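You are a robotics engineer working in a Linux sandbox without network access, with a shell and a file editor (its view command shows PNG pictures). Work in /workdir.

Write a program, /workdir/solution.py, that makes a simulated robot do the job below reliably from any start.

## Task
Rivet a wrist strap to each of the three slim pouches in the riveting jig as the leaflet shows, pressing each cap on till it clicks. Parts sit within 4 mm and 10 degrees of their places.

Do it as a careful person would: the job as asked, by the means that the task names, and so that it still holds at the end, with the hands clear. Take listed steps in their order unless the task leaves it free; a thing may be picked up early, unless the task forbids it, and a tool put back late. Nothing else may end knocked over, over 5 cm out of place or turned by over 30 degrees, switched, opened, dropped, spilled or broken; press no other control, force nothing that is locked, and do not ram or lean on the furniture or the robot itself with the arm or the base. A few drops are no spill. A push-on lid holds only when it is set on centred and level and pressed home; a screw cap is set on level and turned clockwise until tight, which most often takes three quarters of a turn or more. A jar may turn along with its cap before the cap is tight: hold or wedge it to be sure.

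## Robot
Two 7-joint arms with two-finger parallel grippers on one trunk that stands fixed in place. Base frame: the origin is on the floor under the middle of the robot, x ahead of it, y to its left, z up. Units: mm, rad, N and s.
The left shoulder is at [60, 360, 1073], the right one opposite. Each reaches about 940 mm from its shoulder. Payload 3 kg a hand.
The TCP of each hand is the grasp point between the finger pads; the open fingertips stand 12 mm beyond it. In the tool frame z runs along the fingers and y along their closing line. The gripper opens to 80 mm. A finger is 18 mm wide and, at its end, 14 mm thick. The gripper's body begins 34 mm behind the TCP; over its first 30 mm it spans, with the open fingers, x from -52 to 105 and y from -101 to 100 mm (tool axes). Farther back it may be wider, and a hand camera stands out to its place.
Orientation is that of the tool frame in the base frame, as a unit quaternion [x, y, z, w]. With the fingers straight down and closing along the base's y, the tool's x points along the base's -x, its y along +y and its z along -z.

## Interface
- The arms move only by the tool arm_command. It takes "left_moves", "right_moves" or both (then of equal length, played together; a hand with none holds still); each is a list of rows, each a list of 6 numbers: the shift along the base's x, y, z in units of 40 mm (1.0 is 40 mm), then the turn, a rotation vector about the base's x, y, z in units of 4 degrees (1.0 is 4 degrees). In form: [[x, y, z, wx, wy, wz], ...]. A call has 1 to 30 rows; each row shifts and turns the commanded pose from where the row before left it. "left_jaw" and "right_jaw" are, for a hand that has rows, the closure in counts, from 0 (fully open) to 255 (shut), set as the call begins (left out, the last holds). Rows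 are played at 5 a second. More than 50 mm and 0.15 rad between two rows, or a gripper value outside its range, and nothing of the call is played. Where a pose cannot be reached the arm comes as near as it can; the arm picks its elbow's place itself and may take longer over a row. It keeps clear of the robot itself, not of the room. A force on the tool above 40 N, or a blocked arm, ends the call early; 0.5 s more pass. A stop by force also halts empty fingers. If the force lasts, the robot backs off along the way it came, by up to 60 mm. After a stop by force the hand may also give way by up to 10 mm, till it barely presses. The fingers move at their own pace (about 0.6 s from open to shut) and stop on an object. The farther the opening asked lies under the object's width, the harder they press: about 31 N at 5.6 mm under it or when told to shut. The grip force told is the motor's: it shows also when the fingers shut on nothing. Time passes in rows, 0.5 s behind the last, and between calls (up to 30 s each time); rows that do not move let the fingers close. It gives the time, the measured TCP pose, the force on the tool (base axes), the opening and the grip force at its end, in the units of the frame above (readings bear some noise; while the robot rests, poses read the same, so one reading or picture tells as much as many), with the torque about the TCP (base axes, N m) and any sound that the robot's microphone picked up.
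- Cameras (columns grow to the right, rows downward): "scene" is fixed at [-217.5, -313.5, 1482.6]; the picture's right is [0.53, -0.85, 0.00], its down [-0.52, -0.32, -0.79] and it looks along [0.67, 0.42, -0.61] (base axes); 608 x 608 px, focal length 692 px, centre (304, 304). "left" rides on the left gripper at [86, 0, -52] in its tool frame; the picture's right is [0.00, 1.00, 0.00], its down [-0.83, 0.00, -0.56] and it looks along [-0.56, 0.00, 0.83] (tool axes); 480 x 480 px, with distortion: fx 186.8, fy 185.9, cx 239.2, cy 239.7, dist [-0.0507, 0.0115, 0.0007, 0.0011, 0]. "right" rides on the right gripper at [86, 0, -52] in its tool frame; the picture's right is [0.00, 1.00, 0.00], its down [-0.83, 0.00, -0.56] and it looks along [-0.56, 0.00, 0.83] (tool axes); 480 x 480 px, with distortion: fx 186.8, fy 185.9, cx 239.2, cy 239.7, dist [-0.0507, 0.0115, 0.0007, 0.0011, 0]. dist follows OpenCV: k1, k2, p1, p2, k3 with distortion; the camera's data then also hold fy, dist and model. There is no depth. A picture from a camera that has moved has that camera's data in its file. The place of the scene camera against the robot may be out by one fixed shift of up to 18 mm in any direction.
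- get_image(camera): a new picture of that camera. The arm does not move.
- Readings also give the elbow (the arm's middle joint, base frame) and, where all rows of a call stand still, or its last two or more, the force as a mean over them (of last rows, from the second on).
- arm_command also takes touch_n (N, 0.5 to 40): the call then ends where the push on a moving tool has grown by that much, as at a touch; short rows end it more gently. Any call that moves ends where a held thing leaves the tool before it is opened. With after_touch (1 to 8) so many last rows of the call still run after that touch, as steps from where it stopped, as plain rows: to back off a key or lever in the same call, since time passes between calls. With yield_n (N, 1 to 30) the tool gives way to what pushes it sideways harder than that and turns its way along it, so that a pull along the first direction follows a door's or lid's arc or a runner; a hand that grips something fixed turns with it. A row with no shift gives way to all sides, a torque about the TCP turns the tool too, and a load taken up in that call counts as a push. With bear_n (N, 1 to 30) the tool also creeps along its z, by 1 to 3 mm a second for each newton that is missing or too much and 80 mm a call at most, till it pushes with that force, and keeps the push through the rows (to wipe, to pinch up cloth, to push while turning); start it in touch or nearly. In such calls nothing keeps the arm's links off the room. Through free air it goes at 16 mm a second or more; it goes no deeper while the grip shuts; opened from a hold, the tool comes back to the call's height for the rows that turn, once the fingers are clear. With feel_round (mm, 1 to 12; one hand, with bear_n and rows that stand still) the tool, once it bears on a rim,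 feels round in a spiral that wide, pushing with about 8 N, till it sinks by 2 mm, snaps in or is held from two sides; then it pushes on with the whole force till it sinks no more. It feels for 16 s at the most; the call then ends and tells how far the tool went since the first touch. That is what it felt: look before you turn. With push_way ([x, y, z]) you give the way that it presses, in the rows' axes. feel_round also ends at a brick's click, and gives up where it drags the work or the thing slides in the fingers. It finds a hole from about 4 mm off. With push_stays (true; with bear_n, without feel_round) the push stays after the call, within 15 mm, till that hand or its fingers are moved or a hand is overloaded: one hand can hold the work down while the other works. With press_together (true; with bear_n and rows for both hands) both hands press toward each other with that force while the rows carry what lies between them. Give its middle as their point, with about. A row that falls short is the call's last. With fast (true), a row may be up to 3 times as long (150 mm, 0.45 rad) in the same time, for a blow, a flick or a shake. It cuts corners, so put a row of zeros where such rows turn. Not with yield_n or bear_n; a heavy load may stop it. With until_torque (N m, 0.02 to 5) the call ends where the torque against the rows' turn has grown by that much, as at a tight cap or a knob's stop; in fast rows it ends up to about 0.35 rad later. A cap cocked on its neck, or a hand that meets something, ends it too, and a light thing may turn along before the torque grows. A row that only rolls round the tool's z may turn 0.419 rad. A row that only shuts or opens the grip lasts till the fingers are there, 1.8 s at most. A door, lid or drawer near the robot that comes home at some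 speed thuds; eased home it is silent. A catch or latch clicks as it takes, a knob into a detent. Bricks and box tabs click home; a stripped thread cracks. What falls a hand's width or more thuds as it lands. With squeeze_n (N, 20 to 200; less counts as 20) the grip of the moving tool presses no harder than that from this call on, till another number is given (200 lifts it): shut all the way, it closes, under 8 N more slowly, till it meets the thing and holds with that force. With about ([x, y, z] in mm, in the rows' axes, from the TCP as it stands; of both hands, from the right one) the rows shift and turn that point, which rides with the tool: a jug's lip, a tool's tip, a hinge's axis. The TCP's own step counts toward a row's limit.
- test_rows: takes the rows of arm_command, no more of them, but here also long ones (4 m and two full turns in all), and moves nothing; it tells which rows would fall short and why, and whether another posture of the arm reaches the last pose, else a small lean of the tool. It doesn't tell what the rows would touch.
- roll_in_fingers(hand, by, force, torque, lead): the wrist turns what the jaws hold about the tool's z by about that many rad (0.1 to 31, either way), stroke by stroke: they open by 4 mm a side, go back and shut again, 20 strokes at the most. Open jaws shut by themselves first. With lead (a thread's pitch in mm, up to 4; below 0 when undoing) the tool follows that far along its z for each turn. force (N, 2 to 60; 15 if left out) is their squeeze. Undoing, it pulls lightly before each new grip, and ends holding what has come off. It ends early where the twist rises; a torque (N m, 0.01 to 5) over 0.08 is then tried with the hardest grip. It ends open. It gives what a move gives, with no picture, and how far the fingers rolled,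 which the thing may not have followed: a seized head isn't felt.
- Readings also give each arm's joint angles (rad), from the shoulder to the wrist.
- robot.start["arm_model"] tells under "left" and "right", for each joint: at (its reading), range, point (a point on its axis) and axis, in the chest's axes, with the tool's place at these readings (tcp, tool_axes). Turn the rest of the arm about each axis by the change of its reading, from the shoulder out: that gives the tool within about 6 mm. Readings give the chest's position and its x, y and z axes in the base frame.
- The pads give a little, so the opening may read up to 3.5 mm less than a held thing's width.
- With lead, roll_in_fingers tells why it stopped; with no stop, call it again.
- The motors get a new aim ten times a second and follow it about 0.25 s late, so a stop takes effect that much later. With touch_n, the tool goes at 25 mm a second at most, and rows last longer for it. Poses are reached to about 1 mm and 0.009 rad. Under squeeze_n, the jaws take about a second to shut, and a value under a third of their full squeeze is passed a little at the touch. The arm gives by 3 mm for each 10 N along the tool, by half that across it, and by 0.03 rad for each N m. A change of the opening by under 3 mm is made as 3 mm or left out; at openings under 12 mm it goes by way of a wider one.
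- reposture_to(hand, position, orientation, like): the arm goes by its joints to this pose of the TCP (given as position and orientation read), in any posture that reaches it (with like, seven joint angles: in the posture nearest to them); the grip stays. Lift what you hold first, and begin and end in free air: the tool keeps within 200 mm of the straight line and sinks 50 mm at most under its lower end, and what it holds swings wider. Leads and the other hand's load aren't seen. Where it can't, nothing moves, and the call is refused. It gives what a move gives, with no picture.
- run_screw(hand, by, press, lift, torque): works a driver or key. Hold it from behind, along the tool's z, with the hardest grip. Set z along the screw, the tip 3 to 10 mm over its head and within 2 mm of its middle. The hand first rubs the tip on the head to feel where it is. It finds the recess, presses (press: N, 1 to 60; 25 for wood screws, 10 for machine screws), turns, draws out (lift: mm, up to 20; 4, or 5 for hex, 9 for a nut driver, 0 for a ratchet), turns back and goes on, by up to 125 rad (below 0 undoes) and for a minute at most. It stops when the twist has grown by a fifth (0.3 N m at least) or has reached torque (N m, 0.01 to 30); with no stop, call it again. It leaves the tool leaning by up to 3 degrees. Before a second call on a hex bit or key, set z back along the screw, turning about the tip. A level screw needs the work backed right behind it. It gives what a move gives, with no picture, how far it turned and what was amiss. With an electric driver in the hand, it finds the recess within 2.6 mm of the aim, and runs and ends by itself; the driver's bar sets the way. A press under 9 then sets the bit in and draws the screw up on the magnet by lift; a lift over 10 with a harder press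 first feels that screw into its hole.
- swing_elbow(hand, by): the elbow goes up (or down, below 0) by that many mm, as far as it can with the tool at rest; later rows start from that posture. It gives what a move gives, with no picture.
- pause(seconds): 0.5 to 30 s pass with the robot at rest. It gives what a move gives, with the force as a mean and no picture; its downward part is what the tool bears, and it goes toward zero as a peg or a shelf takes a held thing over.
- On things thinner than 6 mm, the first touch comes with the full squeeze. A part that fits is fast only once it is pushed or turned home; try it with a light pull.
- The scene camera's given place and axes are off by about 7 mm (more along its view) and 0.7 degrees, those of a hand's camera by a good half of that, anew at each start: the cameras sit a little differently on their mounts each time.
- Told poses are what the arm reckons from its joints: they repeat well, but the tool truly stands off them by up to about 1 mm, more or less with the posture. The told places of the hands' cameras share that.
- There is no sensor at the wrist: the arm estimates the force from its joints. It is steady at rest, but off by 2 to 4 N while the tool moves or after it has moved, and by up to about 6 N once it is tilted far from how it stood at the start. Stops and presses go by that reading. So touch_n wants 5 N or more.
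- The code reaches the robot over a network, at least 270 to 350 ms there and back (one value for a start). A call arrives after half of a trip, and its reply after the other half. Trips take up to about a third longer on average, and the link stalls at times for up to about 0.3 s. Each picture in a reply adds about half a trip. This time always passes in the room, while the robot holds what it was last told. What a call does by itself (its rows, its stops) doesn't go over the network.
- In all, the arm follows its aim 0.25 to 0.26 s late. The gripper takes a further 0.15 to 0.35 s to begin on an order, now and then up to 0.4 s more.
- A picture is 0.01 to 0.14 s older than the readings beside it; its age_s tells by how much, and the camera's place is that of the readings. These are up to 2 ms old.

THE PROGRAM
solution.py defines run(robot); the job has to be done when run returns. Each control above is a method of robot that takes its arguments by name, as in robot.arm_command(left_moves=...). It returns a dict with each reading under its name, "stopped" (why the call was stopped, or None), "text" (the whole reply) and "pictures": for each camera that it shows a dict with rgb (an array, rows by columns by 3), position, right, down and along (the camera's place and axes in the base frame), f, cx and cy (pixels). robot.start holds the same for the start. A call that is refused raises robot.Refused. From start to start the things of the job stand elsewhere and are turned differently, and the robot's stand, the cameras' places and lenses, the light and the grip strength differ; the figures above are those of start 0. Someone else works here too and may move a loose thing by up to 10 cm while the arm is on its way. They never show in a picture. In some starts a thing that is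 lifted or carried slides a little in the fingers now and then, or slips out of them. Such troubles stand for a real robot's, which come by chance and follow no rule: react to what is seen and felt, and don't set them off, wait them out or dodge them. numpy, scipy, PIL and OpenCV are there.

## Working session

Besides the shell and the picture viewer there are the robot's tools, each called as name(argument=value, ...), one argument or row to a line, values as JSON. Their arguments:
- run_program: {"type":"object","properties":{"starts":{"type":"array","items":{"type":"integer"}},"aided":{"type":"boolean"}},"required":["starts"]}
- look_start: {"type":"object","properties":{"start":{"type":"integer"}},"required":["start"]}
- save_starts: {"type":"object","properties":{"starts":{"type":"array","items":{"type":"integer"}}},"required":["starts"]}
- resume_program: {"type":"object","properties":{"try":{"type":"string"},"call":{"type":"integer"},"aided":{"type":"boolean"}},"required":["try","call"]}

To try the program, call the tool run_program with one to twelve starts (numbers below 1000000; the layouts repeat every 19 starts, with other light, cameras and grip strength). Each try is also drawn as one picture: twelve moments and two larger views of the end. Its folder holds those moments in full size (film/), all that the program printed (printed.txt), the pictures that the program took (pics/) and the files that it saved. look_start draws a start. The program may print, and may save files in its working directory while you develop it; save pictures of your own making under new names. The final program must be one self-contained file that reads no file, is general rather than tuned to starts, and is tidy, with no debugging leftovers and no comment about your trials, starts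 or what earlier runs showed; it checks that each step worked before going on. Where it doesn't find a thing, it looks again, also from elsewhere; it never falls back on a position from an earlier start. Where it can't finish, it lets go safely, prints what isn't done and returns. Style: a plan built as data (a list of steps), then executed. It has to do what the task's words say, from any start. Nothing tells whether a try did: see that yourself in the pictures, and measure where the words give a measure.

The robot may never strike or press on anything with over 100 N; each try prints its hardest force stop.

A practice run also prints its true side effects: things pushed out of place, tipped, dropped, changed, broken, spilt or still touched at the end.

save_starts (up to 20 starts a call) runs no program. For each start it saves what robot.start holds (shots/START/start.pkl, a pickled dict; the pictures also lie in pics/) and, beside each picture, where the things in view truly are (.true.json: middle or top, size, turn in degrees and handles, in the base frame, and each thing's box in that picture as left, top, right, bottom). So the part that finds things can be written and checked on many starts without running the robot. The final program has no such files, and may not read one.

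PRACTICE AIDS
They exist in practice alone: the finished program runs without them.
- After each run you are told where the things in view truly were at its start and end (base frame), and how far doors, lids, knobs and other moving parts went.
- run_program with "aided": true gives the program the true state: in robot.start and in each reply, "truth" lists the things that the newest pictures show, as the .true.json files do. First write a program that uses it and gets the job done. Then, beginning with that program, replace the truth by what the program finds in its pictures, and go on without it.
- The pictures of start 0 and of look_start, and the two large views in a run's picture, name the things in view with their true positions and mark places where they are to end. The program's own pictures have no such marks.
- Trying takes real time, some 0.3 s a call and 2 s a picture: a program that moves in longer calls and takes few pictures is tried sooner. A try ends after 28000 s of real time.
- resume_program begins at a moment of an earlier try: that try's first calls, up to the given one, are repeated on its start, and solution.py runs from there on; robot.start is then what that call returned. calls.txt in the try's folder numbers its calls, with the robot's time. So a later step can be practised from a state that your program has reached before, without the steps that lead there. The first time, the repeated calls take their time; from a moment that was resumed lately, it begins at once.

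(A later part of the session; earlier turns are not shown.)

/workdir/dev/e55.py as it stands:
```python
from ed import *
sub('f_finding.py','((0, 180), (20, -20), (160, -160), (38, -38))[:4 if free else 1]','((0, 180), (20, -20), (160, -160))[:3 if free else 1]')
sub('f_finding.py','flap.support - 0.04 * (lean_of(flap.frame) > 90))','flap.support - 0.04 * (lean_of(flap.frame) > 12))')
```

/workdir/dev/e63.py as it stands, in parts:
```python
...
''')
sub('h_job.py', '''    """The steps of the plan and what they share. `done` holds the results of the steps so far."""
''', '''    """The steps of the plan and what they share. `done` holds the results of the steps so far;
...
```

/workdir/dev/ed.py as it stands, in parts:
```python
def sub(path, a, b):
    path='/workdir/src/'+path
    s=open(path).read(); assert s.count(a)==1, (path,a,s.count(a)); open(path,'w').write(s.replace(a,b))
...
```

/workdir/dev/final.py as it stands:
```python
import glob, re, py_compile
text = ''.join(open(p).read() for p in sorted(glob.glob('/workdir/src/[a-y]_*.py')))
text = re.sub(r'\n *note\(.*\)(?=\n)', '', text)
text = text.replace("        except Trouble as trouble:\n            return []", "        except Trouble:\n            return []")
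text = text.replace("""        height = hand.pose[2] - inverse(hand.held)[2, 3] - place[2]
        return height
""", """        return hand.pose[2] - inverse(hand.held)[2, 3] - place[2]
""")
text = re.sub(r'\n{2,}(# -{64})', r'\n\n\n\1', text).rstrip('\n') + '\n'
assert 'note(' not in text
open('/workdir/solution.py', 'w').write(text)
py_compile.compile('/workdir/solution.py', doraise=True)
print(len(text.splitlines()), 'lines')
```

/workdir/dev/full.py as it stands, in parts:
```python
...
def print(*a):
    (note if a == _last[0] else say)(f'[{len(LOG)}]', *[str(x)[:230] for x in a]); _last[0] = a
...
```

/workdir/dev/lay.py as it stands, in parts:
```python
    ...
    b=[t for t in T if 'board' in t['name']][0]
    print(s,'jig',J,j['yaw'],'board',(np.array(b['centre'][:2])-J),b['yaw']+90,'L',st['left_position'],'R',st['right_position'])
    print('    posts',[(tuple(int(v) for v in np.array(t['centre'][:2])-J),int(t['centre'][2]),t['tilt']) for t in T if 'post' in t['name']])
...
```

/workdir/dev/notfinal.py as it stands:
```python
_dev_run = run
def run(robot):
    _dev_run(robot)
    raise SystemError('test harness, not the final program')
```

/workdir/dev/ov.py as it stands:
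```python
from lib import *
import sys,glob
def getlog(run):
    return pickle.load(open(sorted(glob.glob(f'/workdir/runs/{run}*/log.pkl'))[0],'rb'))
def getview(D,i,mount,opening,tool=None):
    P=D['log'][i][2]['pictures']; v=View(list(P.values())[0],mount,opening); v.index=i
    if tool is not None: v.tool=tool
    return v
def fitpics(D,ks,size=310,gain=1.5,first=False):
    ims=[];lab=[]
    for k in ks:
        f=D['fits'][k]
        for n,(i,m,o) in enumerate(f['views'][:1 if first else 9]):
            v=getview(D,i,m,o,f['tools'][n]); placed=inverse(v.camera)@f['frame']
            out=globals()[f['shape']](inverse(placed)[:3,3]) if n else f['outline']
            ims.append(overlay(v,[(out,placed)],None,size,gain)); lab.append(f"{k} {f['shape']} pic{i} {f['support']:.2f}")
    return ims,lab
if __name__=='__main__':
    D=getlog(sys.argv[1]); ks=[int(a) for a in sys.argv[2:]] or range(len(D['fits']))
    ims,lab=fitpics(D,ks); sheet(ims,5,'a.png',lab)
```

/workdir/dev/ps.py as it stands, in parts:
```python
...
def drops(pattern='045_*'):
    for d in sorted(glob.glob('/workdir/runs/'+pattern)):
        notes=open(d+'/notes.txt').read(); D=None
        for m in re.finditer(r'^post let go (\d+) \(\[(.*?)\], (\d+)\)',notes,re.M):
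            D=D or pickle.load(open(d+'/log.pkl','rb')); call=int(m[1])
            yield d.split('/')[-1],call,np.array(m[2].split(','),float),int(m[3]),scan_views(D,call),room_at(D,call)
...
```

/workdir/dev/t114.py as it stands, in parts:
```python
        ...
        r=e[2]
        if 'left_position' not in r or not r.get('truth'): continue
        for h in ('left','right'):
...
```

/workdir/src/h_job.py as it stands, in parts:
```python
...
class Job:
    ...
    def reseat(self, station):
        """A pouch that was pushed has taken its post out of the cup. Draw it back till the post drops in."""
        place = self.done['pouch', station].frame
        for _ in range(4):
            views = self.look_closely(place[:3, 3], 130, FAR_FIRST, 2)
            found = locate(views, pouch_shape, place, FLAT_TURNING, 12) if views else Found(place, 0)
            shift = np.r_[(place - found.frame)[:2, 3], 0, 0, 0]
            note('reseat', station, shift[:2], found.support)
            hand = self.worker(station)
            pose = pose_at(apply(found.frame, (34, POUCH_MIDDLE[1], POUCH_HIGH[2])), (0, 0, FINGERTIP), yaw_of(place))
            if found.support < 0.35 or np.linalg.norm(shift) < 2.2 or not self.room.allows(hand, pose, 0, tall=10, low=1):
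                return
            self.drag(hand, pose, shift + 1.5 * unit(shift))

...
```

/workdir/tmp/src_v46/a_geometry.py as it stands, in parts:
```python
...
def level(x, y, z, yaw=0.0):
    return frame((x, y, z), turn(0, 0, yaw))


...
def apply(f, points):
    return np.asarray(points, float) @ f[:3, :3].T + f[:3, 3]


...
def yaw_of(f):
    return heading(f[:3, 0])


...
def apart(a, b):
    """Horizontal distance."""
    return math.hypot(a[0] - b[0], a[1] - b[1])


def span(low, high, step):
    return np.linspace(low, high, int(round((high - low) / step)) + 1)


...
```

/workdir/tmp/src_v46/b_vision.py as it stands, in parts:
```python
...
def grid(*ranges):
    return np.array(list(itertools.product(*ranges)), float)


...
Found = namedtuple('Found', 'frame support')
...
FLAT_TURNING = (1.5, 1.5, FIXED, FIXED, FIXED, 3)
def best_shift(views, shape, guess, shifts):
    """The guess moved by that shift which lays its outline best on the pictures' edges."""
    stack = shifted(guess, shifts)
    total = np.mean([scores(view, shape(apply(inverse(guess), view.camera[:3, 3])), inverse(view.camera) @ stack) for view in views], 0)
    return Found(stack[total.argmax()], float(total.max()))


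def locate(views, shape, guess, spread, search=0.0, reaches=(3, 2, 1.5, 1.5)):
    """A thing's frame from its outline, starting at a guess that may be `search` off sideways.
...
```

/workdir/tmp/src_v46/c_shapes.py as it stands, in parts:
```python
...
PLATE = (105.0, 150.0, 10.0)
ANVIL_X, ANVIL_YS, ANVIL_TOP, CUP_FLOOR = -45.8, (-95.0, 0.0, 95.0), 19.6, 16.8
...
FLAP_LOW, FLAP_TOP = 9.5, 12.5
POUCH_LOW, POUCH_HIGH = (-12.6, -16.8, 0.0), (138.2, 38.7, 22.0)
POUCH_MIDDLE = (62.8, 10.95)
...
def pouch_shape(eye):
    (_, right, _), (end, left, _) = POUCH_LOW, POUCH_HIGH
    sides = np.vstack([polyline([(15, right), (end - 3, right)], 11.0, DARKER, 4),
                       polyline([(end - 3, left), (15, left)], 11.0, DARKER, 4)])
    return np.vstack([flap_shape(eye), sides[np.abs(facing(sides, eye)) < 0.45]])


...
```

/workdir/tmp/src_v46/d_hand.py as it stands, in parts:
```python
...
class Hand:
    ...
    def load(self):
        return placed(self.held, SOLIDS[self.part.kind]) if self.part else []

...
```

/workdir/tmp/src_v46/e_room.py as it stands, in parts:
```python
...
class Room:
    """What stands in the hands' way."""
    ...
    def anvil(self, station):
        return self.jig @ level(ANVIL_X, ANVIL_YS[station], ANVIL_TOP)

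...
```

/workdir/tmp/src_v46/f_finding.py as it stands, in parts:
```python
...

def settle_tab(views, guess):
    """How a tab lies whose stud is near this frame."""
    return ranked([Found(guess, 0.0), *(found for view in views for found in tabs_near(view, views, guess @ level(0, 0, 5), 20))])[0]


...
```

```bash
cd /workdir/dev; cat > t139.py <<'EOF'
from ps import *
import time
def measure(views,shape,place):
    guess=best_shift(views,shape,place,grid(span(-14,14,1),span(-14,14,1),(0,3))).frame
    return locate(views,shape,guess,(1.5,1.5,1.5,3,3,4),0,(4,3,2,1.5,1.5))
for d in sorted(glob.glob('/workdir/runs/049_*')):
    D=pickle.load(open(d+'/log.pkl','rb'))
    for f in D['fits']:
        if f['shape']=='either' and f['a']==(12,):
            vs=[]
            for (i,m,o),t in zip(f['views'],f['tools']):
                v=getview(D,i,m,o); v.tool=t; vs.append(v)
            place=f['guess']; T=[t for i,_,_ in f['views'] for t in D['log'][i][2]['truth'] if 'size' in t]
            posts=[np.array(t['centre']) for t in T if 'post' in t['name'] and apart(t['centre'],place[:3,3])<25]
            out=[]; t0=time.time()
            for shape,base in ((pouch_shape,place),(flap_shape,place),(lying_tab_shape,place@level(0,0,FLAP_TOP))):
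                g=measure(vs,shape,base); out.append(f'{(g.frame-base)[:3,3].round(1)} {yaw_of(g.frame):.0f} {g.support:.2f}')
            print(d[-3:],vs[0].index if hasattr(vs[0],'index') else '',len(vs),(posts[0]-place[:3,3]-(0,0,14)).round(1) if posts else None,'|',' | '.join(out),round(time.time()-t0,1))
EOF
python t139.py
```

```text
rt1 97 2 [ 8.  -0.1  2.7] | [7.4 0.5 3.5] 1 0.45 | [7.3 0.5 3.4] -1 0.55 | [-14.5  -5.2   1.3] -0 0.22 0.4
rt1 203 2 [7.7 6.9 2.7] | [6.2 6.3 2.8] -1 0.44 | [6.  6.4 2.8] -2 0.47 | [7.9 6.8 3.7] 2 0.46 0.4
rt1 212 2 [ 0.7 -0.1 -0.3] | [1.2 0.5 0.1] -0 0.47 | [1.3 0.5 0.3] 2 0.55 | [1.2 0.3 2.5] 0 0.42 0.4
rt1 235 2 [10.  -5.1  2.7] | [12.6 -4.4  4.4] 0 0.37 | [13.3 -4.1  2.8] 3 0.43 | [  3.5 -10.4  -1. ] -0 0.23 0.4
t13 102 2 [ 9.4 -0.7  2.9] | [8.7 3.  3.7] 0 0.43 | [ 8.3 -0.1  3.4] -0 0.60 | [-14.2   6.9   2.8] 1 0.24 0.4
t13 212 2 [6.3 3.3 2.9] | [5.6 3.5 4.1] -0 0.41 | [5.3 3.7 4.3] -2 0.47 | [6.3 4.2 2.9] -3 0.57 0.4
t13 336 2 [ -0.7 -10.7   2.9] | [  1.1 -10.2   3.1] 4 0.40 | [  2.4 -10.    3.4] 4 0.37 | [-0.9 -9.4  2.9] -4 0.43 0.4
t13 359 2 [ 8.3 -0.7  2.9] | [7.1 0.9 2.5] 1 0.52 | [7.4 0.7 2.8] -0 0.56 | [ 8.8 -0.3  4.8] -2 0.41 0.4
t13 370 2 [-0.7 -0.7 -0.1] | [-1.7  0.3 -0.4] 1 0.52 | [ 2.5 -0.6  3.2] -0 0.54 | [ 0.2 -0.7  1.8] -3 0.44 0.4
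rt3 100 2 [8.9 1.1 2.7] | [7.6 0.8 3. ] 0 0.54 | [7.2 0.6 3. ] -1 0.63 | [-14.   6.   1.] 1 0.24 0.3
rt3 224 2 [15.9  3.1 -6.3] | [13.6  3.   0.5] -2 0.56 | [14.1  2.9  0.6] -2 0.67 | [-10.6   9.    2.8] -1 0.26 0.4
rt3 316 2 [-0.5 -5.9  2.7] | [ 1.5 -6.6  3.9] 0 0.34 | [ 0.9 -6.6  4.3] 3 0.45 | [-1.6 -5.9  4.1] 1 0.43 0.4
```

```bash
cd /workdir/dev; python - <<'EOF'
from ed import *
sub('h_job.py', '''            found = locate(views, pouch_shape, place, FLAT_TURNING, 12) if views else Found(place, 0)
''', '''            found = locate_fitted_pouch(views, place) if views else Found(place, 0)
''')
sub('h_job.py', '''found.support < 0.35 or np.linalg.norm(shift) < 2.2 or''', '''found.support < 0.3 or np.linalg.norm(shift) < 3 or''')
sub('h_job.py', '''apply(found.frame, (34, POUCH_MIDDLE[1], POUCH_HIGH[2]))''', '''apply(place, (34, POUCH_MIDDLE[1], POUCH_HIGH[2] + 2)) - shift[:3]''')
sub('f_finding.py', '''def settle_tab(views, guess):''', '''def locate_fitted_pouch(views, place):
    """A pouch near its place in the jig. A post that stands on the anvil's rim lifts its flap."""
    start = best_shift(views, pouch_shape, place, grid(span(-14, 14, 1), span(-14, 14, 1), (0, ANVIL_TOP - CUP_FLOOR))).frame
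    return locate(views, pouch_shape, start, (1.5, 1.5, 1.5, 3, 3, 4), 0, (4, 3, 2, 1.5, 1.5))


def settle_tab(views, guess):''')
EOF
cd ..; dev/mk.sh dev/full.py dev/reseat.py dev/notfinal.py
```

```text
2347 solution.py
```

run_program(
  starts=[3,13],
  aided=true,
)

```text
start 3: the program crashed; ended at 592 s after 305 calls; force stops 0; side effects: none; picture: runs/050_start3/film.png
truly, at the start (base frame, mm): rivet post middle [623.0, -243.0, 747.0], turned 28.0 degrees; slim pouch middle [389.0, 336.0, 751.0], turned 169.0 degrees; short strap tab middle [434.0, -140.0, 763.0], turned -180.0 degrees; rivet post middle [277.0, -197.0, 747.0], turned -164.0 degrees; slim pouch middle [536.0, 443.0, 751.0], turned 165.0 degrees; short strap tab middle [434.0, -190.0, 763.0], turned -180.0 degrees; rivet post middle [482.0, -65.0, 747.0], turned -164.0 degrees; slim pouch middle [449.0, 597.0, 751.0], turned -164.0 degrees; short strap tab middle [434.0, -240.0, 763.0], turned -180.0 degrees; rivet cap middle [552.0, -140.0, 763.0], turned -90.0 degrees; rivet cap middle [552.0, -190.0, 763.0], turned -90.0 degrees; rivet cap middle [552.0, -240.0, 763.0], turned -90.0 degrees; strap leaflet middle [634.0, 115.0, 888.0], turned -90.0 degrees; riveting jig middle [465.0, 115.0, 754.0], turned -90.0 degrees; rivet board middle [490.0, -190.0, 751.0], turned -90.0 degrees; short wrist strap middle [344.0, -140.0, 751.0]
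truly, at the end (base frame, mm): rivet post middle [419.0, 12.0, 767.0], turned 19.0 degrees; slim pouch middle [483.0, 220.0, 761.0], turned 179.0 degrees; short strap tab middle [398.0, 210.0, 765.0], turned 180.0 degrees; rivet post middle [426.0, 114.0, 767.0], turned -164.0 degrees; slim pouch middle [488.0, 125.0, 762.0], turned 180.0 degrees; short strap tab middle [403.0, 115.0, 768.0], turned 177.0 degrees; slim pouch middle [477.0, 26.0, 768.0], turned 179.0 degrees; short strap tab middle [434.0, -240.0, 763.0], turned -180.0 degrees; rivet cap middle [420.0, 210.0, 770.0], turned -90.0 degrees; rivet cap middle [312.0, 65.0, 744.0], turned 0.0 degrees; rivet cap middle [552.0, -240.0, 763.0], turned -90.0 degrees; riveting jig middle [465.0, 115.0, 754.0], turned -90.0 degrees; strap leaflet middle [634.0, 115.0, 888.0], turned -90.0 degrees; short wrist strap middle [314.0, 121.0, 751.0]; rivet board middle [490.0, -190.0, 751.0], turned -90.0 degrees; short wrist strap middle [309.0, 211.0, 752.0]
built 87 [419. 210. 757.] ([428.0, 211.0, 767.0], 1) ([405.0, 211.0, 768.0], 4)
now 103 ([420.0, 210.0, 764.0], 0) ([398.0, 210.0, 765.0], 0) None
built 173 [419. 115. 757.] ([425.0, 123.0, 767.0], 1) ([403.0, 122.0, 769.0], 5)
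now 189 ([423.0, 112.0, 767.0], 1) ([401.0, 114.0, 768.0], 4) ([420.0, 210.0, 770.0], 0)
[234] cap middle: the cap does not sit in the fingers as it should
[303] build off: the pouch does not go into its place
[306] Not done: cap middle; press; build off; report; cap right; press
calls 306 pictures 62 sim 592.0 real 596
Traceback (most recent call last):
  File "solution.py", line 2347, in run
    raise SystemError('test harness, not the final program')
SystemError: test harness, not the final program

start 13: the program crashed; ended at 506 s after 255 calls; force stops 1, the hardest at 40 N; side effects: none; picture: runs/050_start13/film.png
truly, at the start (base frame, mm): rivet post middle [387.0, -340.0, 747.0], turned -50.0 degrees; slim pouch middle [481.0, 300.0, 751.0], turned -170.0 degrees; short strap tab middle [484.0, -190.0, 763.0], turned -180.0 degrees; rivet post middle [622.0, -383.0, 747.0], turned 11.0 degrees; slim pouch middle [496.0, 404.0, 751.0], turned 171.0 degrees; short strap tab middle [484.0, -240.0, 763.0], turned -180.0 degrees; rivet post middle [346.0, 45.0, 747.0], turned 59.0 degrees; slim pouch middle [628.0, 534.0, 751.0], turned -10.0 degrees; short strap tab middle [484.0, -290.0, 763.0], turned -180.0 degrees; rivet cap middle [602.0, -190.0, 763.0], turned -90.0 degrees; rivet cap middle [602.0, -240.0, 763.0], turned -90.0 degrees; rivet cap middle [602.0, -290.0, 763.0], turned -90.0 degrees; strap leaflet middle [685.0, 65.0, 888.0], turned -90.0 degrees; short wrist strap middle [394.0, -290.0, 751.0]; riveting jig middle [515.0, 65.0, 754.0], turned -90.0 degrees; short wrist strap middle [394.0, -240.0, 751.0]
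truly, at the end (base frame, mm): slim pouch middle [533.0, 170.0, 761.0], turned 179.0 degrees; short strap tab middle [448.0, 160.0, 765.0], turned 179.0 degrees; rivet post middle [468.0, -37.0, 767.0], turned 12.0 degrees; slim pouch middle [533.0, 75.0, 761.0], turned 179.0 degrees; short strap tab middle [448.0, 65.0, 765.0], turned 179.0 degrees; slim pouch middle [628.0, 534.0, 751.0], turned -10.0 degrees; short strap tab middle [484.0, -290.0, 763.0], turned -180.0 degrees; rivet cap middle [470.0, 160.0, 770.0], turned -91.0 degrees; rivet cap middle [470.0, 65.0, 770.0], turned -90.0 degrees; rivet cap middle [602.0, -290.0, 763.0], turned -90.0 degrees; short wrist strap middle [394.0, -290.0, 751.0]
built 107 [470. 161. 757.] ([478.0, 161.0, 767.0], 1) ([456.0, 161.0, 768.0], 4)
now 123 ([470.0, 160.0, 764.0], 0) ([448.0, 160.0, 765.0], 0) ([602.0, -190.0, 763.0], 0)
built 197 [470.  66. 757.] ([477.0, 71.0, 767.0], 1) ([455.0, 71.0, 769.0], 3)
now 214 ([470.0, 65.0, 764.0], 0) ([448.0, 65.0, 765.0], 0) ([470.0, 160.0, 770.0], 0)
[256] build off: a pouch was no longer where it had been
[256] Not done: build off; report; cap right; press
calls 256 pictures 70 sim None real 481
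Traceback (most recent call last):
  File "solution.py", line 2347, in run
    raise SystemError('test harness, not the final program')
SystemError: test harness, not the final program
```

```bash
cd /workdir; cp tmp/final_v46.py solution.py; for d in runs/050_*; do echo $d; grep -h "^reseat\|^pressed" $d/notes.txt | cut -c1-60; done
```

```text
runs/050_start13
reseat 2 [-9.63 -0.88] 0.43257325462546226
reseat 2 [-0.05  0.22] 0.4723545396353974
pressed 1 6.0 [ 1.4 -0.1 -0.3]
reseat 1 [-6.74 -5.46] 0.4289501327540878
reseat 1 [0.38 0.06] 0.5263091612250279
pressed 1 7.5 [-2.  -2.  12.6]
runs/050_start3
reseat 2 [-8.57 -1.13] 0.4147956363018141
reseat 2 [-0.65 -2.21] 0.4191398023286607
pressed 1 7.5 [-0.3  1.  21.4]
reseat 1 [-3.95 -8.12] 0.5696666609938583
reseat 1 [-1.62 -1.5 ] 0.4066444215792441
```

```bash
cd /workdir; cmp solution.py tmp/final_v46.py && echo "solution is v46"; grep -n -i -B7 -A3 "force on the tool\|above 40\|stopped by\|40 N" runs/050_start13/notes.txt | cut -c1-210 | head -30; grep -A3 "^reseat 1 \[-1.62" runs/050_start3/notes.txt | cut -c1-150;  grep -B1 "^reseat" runs/050_*/notes.txt runs/049_*/notes.txt | grep fit | cut -c1-190 | head -8
```

```text
solution is v46
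141-  #65 t=128.1 r [350.0, 45.8, 791.7] F [0.2, -0.1, 1.4] w 20.5 {'right_jaw': 191}  
142-  fit90 post_shape pics [66] at [345.48  45.77 740.08] yaw -0.0 lean 0.0 moved [ 0.12 -0.14 -0.  ] support 0.76
143-  #67 t=131.0 r [350.8, 46.1, 757.3] F [-0.9, -0.3, -2.0] w 20.5 {'touch_n': 8}  
144-  #68 t=133.1 r [350.7, 46.0, 757.3] F [-0.8, -0.7, -2.2] w 3.2 {'right_jaw': 255}  
145-  #69 t=134.5 r [351.7, 45.7, 797.1] F [-0.2, -0.6, 0.5] w 3.2   
146-  #70 t=137.2 r [481.6, 160.5, 797.1] F [-1.3, -0.5, 0.0] w 3.2   
147-  fit91 <lambda> pics [71] at [476.21 160.68 779.59] yaw -0.0 lean 0.1 moved [ 0.1  -0.06  0.  ] support 0.83
148:  #72 t=142.5 r [483.1, 161.5, 777.4] F [-1.4, -0.3, 0.7] w 3.5 {'touch_n': 5} stopped in row 20 (right hand): the force on the tool changed by as much as was asked; the commanded pose now lies on the row's
149-  #73 t=144.3 r [482.8, 161.1, 777.4] F [-1.5, -0.2, 0.8] w 22.4 {'right_jaw': 185}  
150-  #74 t=145.9 r [483.1, 161.3, 802.3] F [-0.4, 0.4, -0.1] w 22.4   
151-grip pouch [421.07 278.37 740.08] left Grip(pose=array([473.25, 298.93, 755.08,  10.24,   0.  ]), opening=68, width=46.5, grade=0)
--
159-  fit93 <lambda> pics [82] at [463.42 164.23 778.44] yaw -0.9 lean 0.2 moved [ 0.04  2.51 -0.42] support 0.94
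160-  #83 t=164.6 l [534.4, 172.3, 793.8] F [-1.0, 1.2, -0.5] w 45.8   
161-  #84 t=167.0 l [549.3, 170.7, 793.9] F [-0.9, 0.1, -1.2] w 45.8 {'touch_n': 10}  
162-  fit94 post_shape pics [85] at [477.71 160.54 759.68] yaw -0.0 lean 0.0 moved [ 0.61 -0.19  0.  ] support 0.65
163-  fit95 <lambda> pics [85] at [494.02 162.61 778.22] yaw -0.8 lean 0.2 moved [ 0.03  2.47 -0.44] support 0.85
164-  #86 t=168.9 l [534.0, 169.7, 785.6] F [-0.4, -0.9, 0.9] w 45.8   
165-  #87 t=170.3 l [533.4, 170.4, 780.3] F [0.2, -1.2, -0.3] w 45.8   
166:  #88 t=174.3 l [533.1, 170.0, 766.7] F [1.5, 0.0, 0.0] w 45.8 {'touch_n': 5} stopped in row 16 (left hand): the force on the tool changed by as much as was asked; the commanded pose now lies on the row's l
167-height pouch 1.2 off [-0.47  0.21] left
168-  #89 t=176.1 l [533.1, 170.0, 766.7] F [1.4, -0.2, 0.0] w 69.8 {'left_jaw': 32}  
169-  #90 t=177.7 l [533.4, 170.2, 796.5] F [0.6, 0.0, -2.0] w 69.8   
--
177-  #97 t=191.5 r [505.1, -188.2, 813.5] F [-1.2, 0.6, 0.8] w 20.8   
178-  #98 t=195.8 r [476.0, 139.6, 818.6] F [-0.6, -1.9, 1.3] w 20.8   
179-  #99 t=197.1 r [476.9, 140.5, 800.1] F [-1.4, -0.1, -0.1] w 20.8   
180-  fit98 <lambda> pics [100] at [477.84 161.12 759.68] yaw 0.0 lean 0.0 moved [0.73 0.4  0.  ] support 0.79
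181-  fit99 <lambda> pics [100] at [477.22 140.65 787.19] yaw 1.3 lean 0.1 moved [-0.37  0.06 -0.  ] support 0.66
182-  #101 t=199.0 r [478.3, 160.9, 794.9] F [-1.4, 0.5, -0.2] w 20.8   
reseat 1 [-1.62 -1.5 ] 0.4066444215792441
  #187 t=378.2 l [436.4, 115.4, 837.9] F [-1.0, -0.6, 0.1] w 29.9 {'left_jaw': 159}  
now 189 ([423.0, 112.0, 767.0], 1) ([401.0, 114.0, 768.0], 4) ([420.0, 210.0, 770.0], 0)
== cap middle (call 189)
runs/050_start13/notes.txt-  fit101 either pics [109, 111] at [479.23 161.61 753.69] yaw 0.8 lean 5.0 moved [ 0.63 -2.12  0.81] support 0.43
runs/050_start13/notes.txt-  fit102 either pics [118, 120] at [469.65 160.51 750.49] yaw 0.0 lean 3.5 moved [-0.95 -1.22  0.4 ] support 0.47
runs/050_start13/notes.txt-  fit126 either pics [198, 200] at [476.46  71.18 753.11] yaw -1.0 lean 0.9 moved [-0.26  0.46  0.23] support 0.43
runs/050_start13/notes.txt-  fit127 either pics [209, 211] at [469.34  65.67 750.13] yaw -0.6 lean 0.6 moved [-0.38 -0.06  0.04] support 0.53
runs/050_start3/notes.txt-  fit57 either pics [89, 91] at [427.73 211.21 754.55] yaw -1.4 lean 7.8 moved [-0.43 -1.87  1.37] support 0.41
runs/050_start3/notes.txt-  fit58 either pics [98, 100] at [419.81 212.29 752.92] yaw -0.4 lean 3.7 moved [-0.35 -0.79 -0.25] support 0.42
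runs/050_start3/notes.txt-  fit74 either pics [175, 177] at [423.15 123.2  753.41] yaw -2.6 lean 3.6 moved [-2.05  1.12  0.24] support 0.57
runs/050_start3/notes.txt-  fit75 either pics [184, 186] at [420.82 116.58 754.95] yaw -1.2 lean 3.9 moved [-1.38 -0.5   1.78] support 0.41
```

```bash
cd /workdir/dev; cat > t140.py <<'EOF'
from ps import *
def covered_shape(eye):
    o=pouch_shape(eye)
    return o[(np.abs(o[:,1])>13.5)]
def measure(views,shape,place,spread):
    guess=best_shift(views,shape,place,grid(span(-14,14,1),span(-14,14,1),(0,2.8))).frame
    return locate(views,shape,guess,spread,0,(3,2,1.5,1.5))
E=[]
for d in sorted(glob.glob('/workdir/runs/049_*')+glob.glob('/workdir/runs/050_*')):
    D=pickle.load(open(d+'/log.pkl','rb'))
    if '050_start13' in d:
        for i,(n,kw,r) in enumerate(D['log']):
            s=r.get('stopped')
            if s and 'as much as was asked' not in s: print('STOP',i,{k:v for k,v in kw.items() if 'moves' not in k},s[:130],r['right_position'],r['left_position'])
    for f in D['fits']:
        if f['shape']=='either' and (f['a']==(12,) or tuple(f['spread'])==(1.5,1.5,1.5,3,3,4)):
            vs=[]
            for (i,m,o),t in zip(f['views'],f['tools']):
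                v=getview(D,i,m,o); v.tool=t; vs.append(v)
            room=Room(D['rooms'][-1]['jig']); a=min((room.anvil(n) for n in range(3)),key=lambda a:apart(a[:3,3],f['guess'][:3,3])); place=a@level(0,0,PLATE[2]-ANVIL_TOP)
            T=[t for i,_,_ in f['views'] for t in D['log'][i][2]['truth'] if 'size' in t]
            posts=[np.array(t['centre']) for t in T if 'post' in t['name'] and apart(t['centre'],place[:3,3])<25]
            tr=posts[0]-place[:3,3]-(0.4,0,14)
            gs=[locate_fitted_pouch(vs,place),measure(vs,covered_shape,place,(1.5,1.5,1.5,3,3,4)),measure(vs,covered_shape,place,(1.5,1.5,0.5,1,1,3))]
            E.append([np.linalg.norm((g.frame-place)[:2,3]-tr[:2]) for g in gs])
            print(tr.round(0),' | '.join(f'{(g.frame-place)[:3,3].round(1)} {g.support:.2f}' for g in gs))
print(np.mean(E,0),np.max(E,0))
EOF
python t140.py
```

```text
[ 8. -0.  3.] [7.4 0.5 3.5] 0.44 | [7.6 0.4 3.9] 0.56 | [7.6 0.6 3.3] 0.57
[7. 7. 3.] [6.6 6.3 2.9] 0.46 | [6.4 6.3 2.9] 0.59 | [6.4 6.2 2.8] 0.60
[ 0. -0. -0.] [1.3 0.4 0.1] 0.47 | [-0.6  0.6  0.2] 0.54 | [-0.5  0.6  0.1] 0.55
[10. -5.  3.] [13.2 -4.5  4.4] 0.40 | [ 8.6 -4.3  2.5] 0.42 | [ 8.5 -4.3  2.7] 0.43
[ 9. -1.  3.] [8.9 0.6 5.6] 0.47 | [8.8 3.8 3.3] 0.45 | [8.9 3.8 3.2] 0.45
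[6. 3. 3.] [5.5 3.5 4. ] 0.41 | [5.4 4.1 2.9] 0.51 | [5.3 4.  2.9] 0.54
[ -1. -11.   3.] [  1.2 -10.2   3. ] 0.41 | [ -2.5 -10.7   2.1] 0.44 | [ -2.6 -10.8   2.5] 0.47
[ 8. -1.  3.] [7.1 0.9 2.5] 0.51 | [7.3 0.7 2.7] 0.57 | [7.4 0.8 2.6] 0.58
[-1. -1. -0.] [-1.7  0.3 -0.4] 0.54 | [-1.6  0.2 -0.2] 0.58 | [-1.6  0.1 -0.1] 0.58
[8. 1. 3.] [7.7 0.8 2.9] 0.54 | [8.  4.3 4.1] 0.51 | [8.1 4.3 3.6] 0.50
[15.  3. -6.] [13.6  3.   0.5] 0.56 | [15.   3.2  0.3] 0.51 | [15.3  3.2  0.2] 0.50
[-1. -6.  3.] [-2.3 -6.8  3.3] 0.36 | [-3.5 -6.7  3.1] 0.56 | [-3.4 -6.7  3.1] 0.56
STOP 145 {} stopped in row 2 (left hand): the force on the tool passed its limit at 40 N (the readings are from after the stop); the commanded [332.3, -559.4, 999.5] [471.0, 159.7, 786.3]
[8. 0. 3.] [9.7 0.9 3.6] 0.41 | [8.6 4.2 3.8] 0.44 | [8.7 4.  3.6] 0.48
[-0. -1. -0.] [ 0.4 -0.2  0.4] 0.45 | [ 1.3 -0.2  0.1] 0.59 | [ 0.9 -0.2  0.1] 0.56
[7. 5. 3.] [6.7 5.4 3. ] 0.41 | [7.3 5.9 1.1] 0.54 | [7.2 5.8 1.1] 0.53
[-0. -1. -0.] [-0.4 -0.1  0.1] 0.52 | [-0.3  0.  -0.4] 0.58 | [-0.3 -0.  -0.3] 0.60
[8. 1. 3.] [8.3 0.7 3.2] 0.49 | [7.  1.6 1.7] 0.59 | [9.8 1.6 0.5] 0.41
[ 0. -0. -0.] [0.6 2.2 2.4] 0.41 | [0.8 1.6 1.9] 0.54 | [1.7 0.3 0.2] 0.55
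[5. 8. 3.] [3.9 8.1 3.1] 0.58 | [4.  8.1 2.8] 0.73 | [4.3 8.1 2.8] 0.66
[ 3. -3.  3.] [1.6 1.5 4.6] 0.41 | [2.6 1.5 4.4] 0.51 | [2.8 1.9 3.6] 0.49
[1.51 1.82 1.75] [4.88 4.64 5.02]
```

```bash
cd /workdir; cp -r src tmp/src_v51; python dev/final.py; cp solution.py tmp/final_v51.py; diff tmp/final_v46.py solution.py
```

```text
2224 lines
1315a1316,1321
> def locate_fitted_pouch(views, place):
>     """A pouch near its place in the jig. A post that stands on the anvil's rim lifts its flap."""
>     start = best_shift(views, pouch_shape, place, grid(span(-14, 14, 1), span(-14, 14, 1), (0, ANVIL_TOP - CUP_FLOOR))).frame
>     return locate(views, pouch_shape, start, (1.5, 1.5, 1.5, 3, 3, 4), 0, (4, 3, 2, 1.5, 1.5))
> 
> 
1507a1514,1521
> def spares_work(room, part, grip):
>     """Whether the fingers, open and shut, keep off what already lies in the jig, also as they rise."""
>     higher = [piece for other in room.parts if other.state == 'fitted' and other.kind != 'post'
>               for piece in other.solid[:3] if summit([piece]) > bottom(part.solid[:1]) + 4]
>     fingers = finger_solid(grip.width) + finger_solid(grip.opening)
>     return not higher or all(gap_between(placed(tool_frame(raised(grip.pose, rise)), fingers), higher) > 3 for rise in (0, 5, 10))
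> 
> 
1525c1539,1540
<             if shuts_freely(room, part, grip) and room.allows(hand, grip.pose, grip.opening, (), part, tall, low):
---
>             careful = shuts_freely(room, part, grip) and (part.doubted or spares_work(room, part, grip))
>             if careful and room.allows(hand, grip.pose, grip.opening, (), part, tall, low):
1659c1674,1675
<     """The steps of the plan and what they share. `done` holds the results of the steps so far."""
---
>     """The steps of the plan and what they share. `done` holds the results of the steps so far;
>     `disturbed` the stations beside whose pouch the fingers have been at work."""
1664c1680
<         self.done, self.clicks_before = {}, {}
---
>         self.done, self.clicks_before, self.disturbed = {}, {}, set()
1713a1730,1733
>     def worker(self, station):
>         """The handiest of them."""
>         return next(hand for hand in self.hands_for(self.room.anvil(station)[:3, 3]) if hand in self.able(station))
> 
1930,1932c1950,1951
<     def slide(self, part, hand, pose, shift):
<         """Press on a part with the shut fingers and draw it along."""
<         part.spent.append((hand, pose))
---
>     def drag(self, hand, pose, shift):
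>         """Press on something with the shut fingers and draw it along."""
1937a1957,1979
> 
>     def disturb(self, part):
>         """Note the stations whose pouch a loose part lies close to."""
>         self.disturbed.update(station for station in range(len(ANVIL_YS)) if ('pouch', station) in self.done
>                               and gap_between(part.solid[:1], self.done['pouch', station].solid) < 20)
> 
>     def reseat(self, station):
>         """A pouch that was pushed has taken its post out of the cup. Draw it back till the post drops in."""
>         place = self.done['pouch', station].frame
>         for _ in range(4):
>             views = self.look_closely(place[:3, 3], 130, FAR_FIRST, 2)
>             found = locate_fitted_pouch(views, place) if views else Found(place, 0)
>             shift = np.r_[(place - found.frame)[:2, 3], 0, 0, 0]
>             hand = self.worker(station)
>             pose = pose_at(apply(place, (34, POUCH_MIDDLE[1], POUCH_HIGH[2] + 2)) - shift[:3], (0, 0, FINGERTIP), yaw_of(place))
>             if found.support < 0.3 or np.linalg.norm(shift) < 3 or not self.room.allows(hand, pose, 0, tall=10, low=1):
>                 return
>             self.drag(hand, pose, shift + 1.5 * unit(shift))
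> 
>     def slide(self, part, hand, pose, shift):
>         part.spent.append((hand, pose))
>         self.disturb(part)
>         self.drag(hand, pose, shift)
1973a2016
>                 self.disturb(part)
1975c2018
<                 if grip.grade == 0:
---
>                 if grip.grade == 0 and not self.disturbed:
1991c2034
<         """Clear up after trouble: put down what is still in the fingers and look for what is gone."""
---
>         """Clear up after trouble: put down what is still in the fingers, look for what is gone and check the jig."""
2002a2046,2047
>         while self.disturbed:
>             self.reseat(self.disturbed.pop())
2108,2109c2153
<         cap = self.done['cap', station]
<         hand = [hand for hand in self.hands_for(cap.position) if hand in self.able(station)][0]
---
>         cap, hand = self.done['cap', station], self.worker(station)
```

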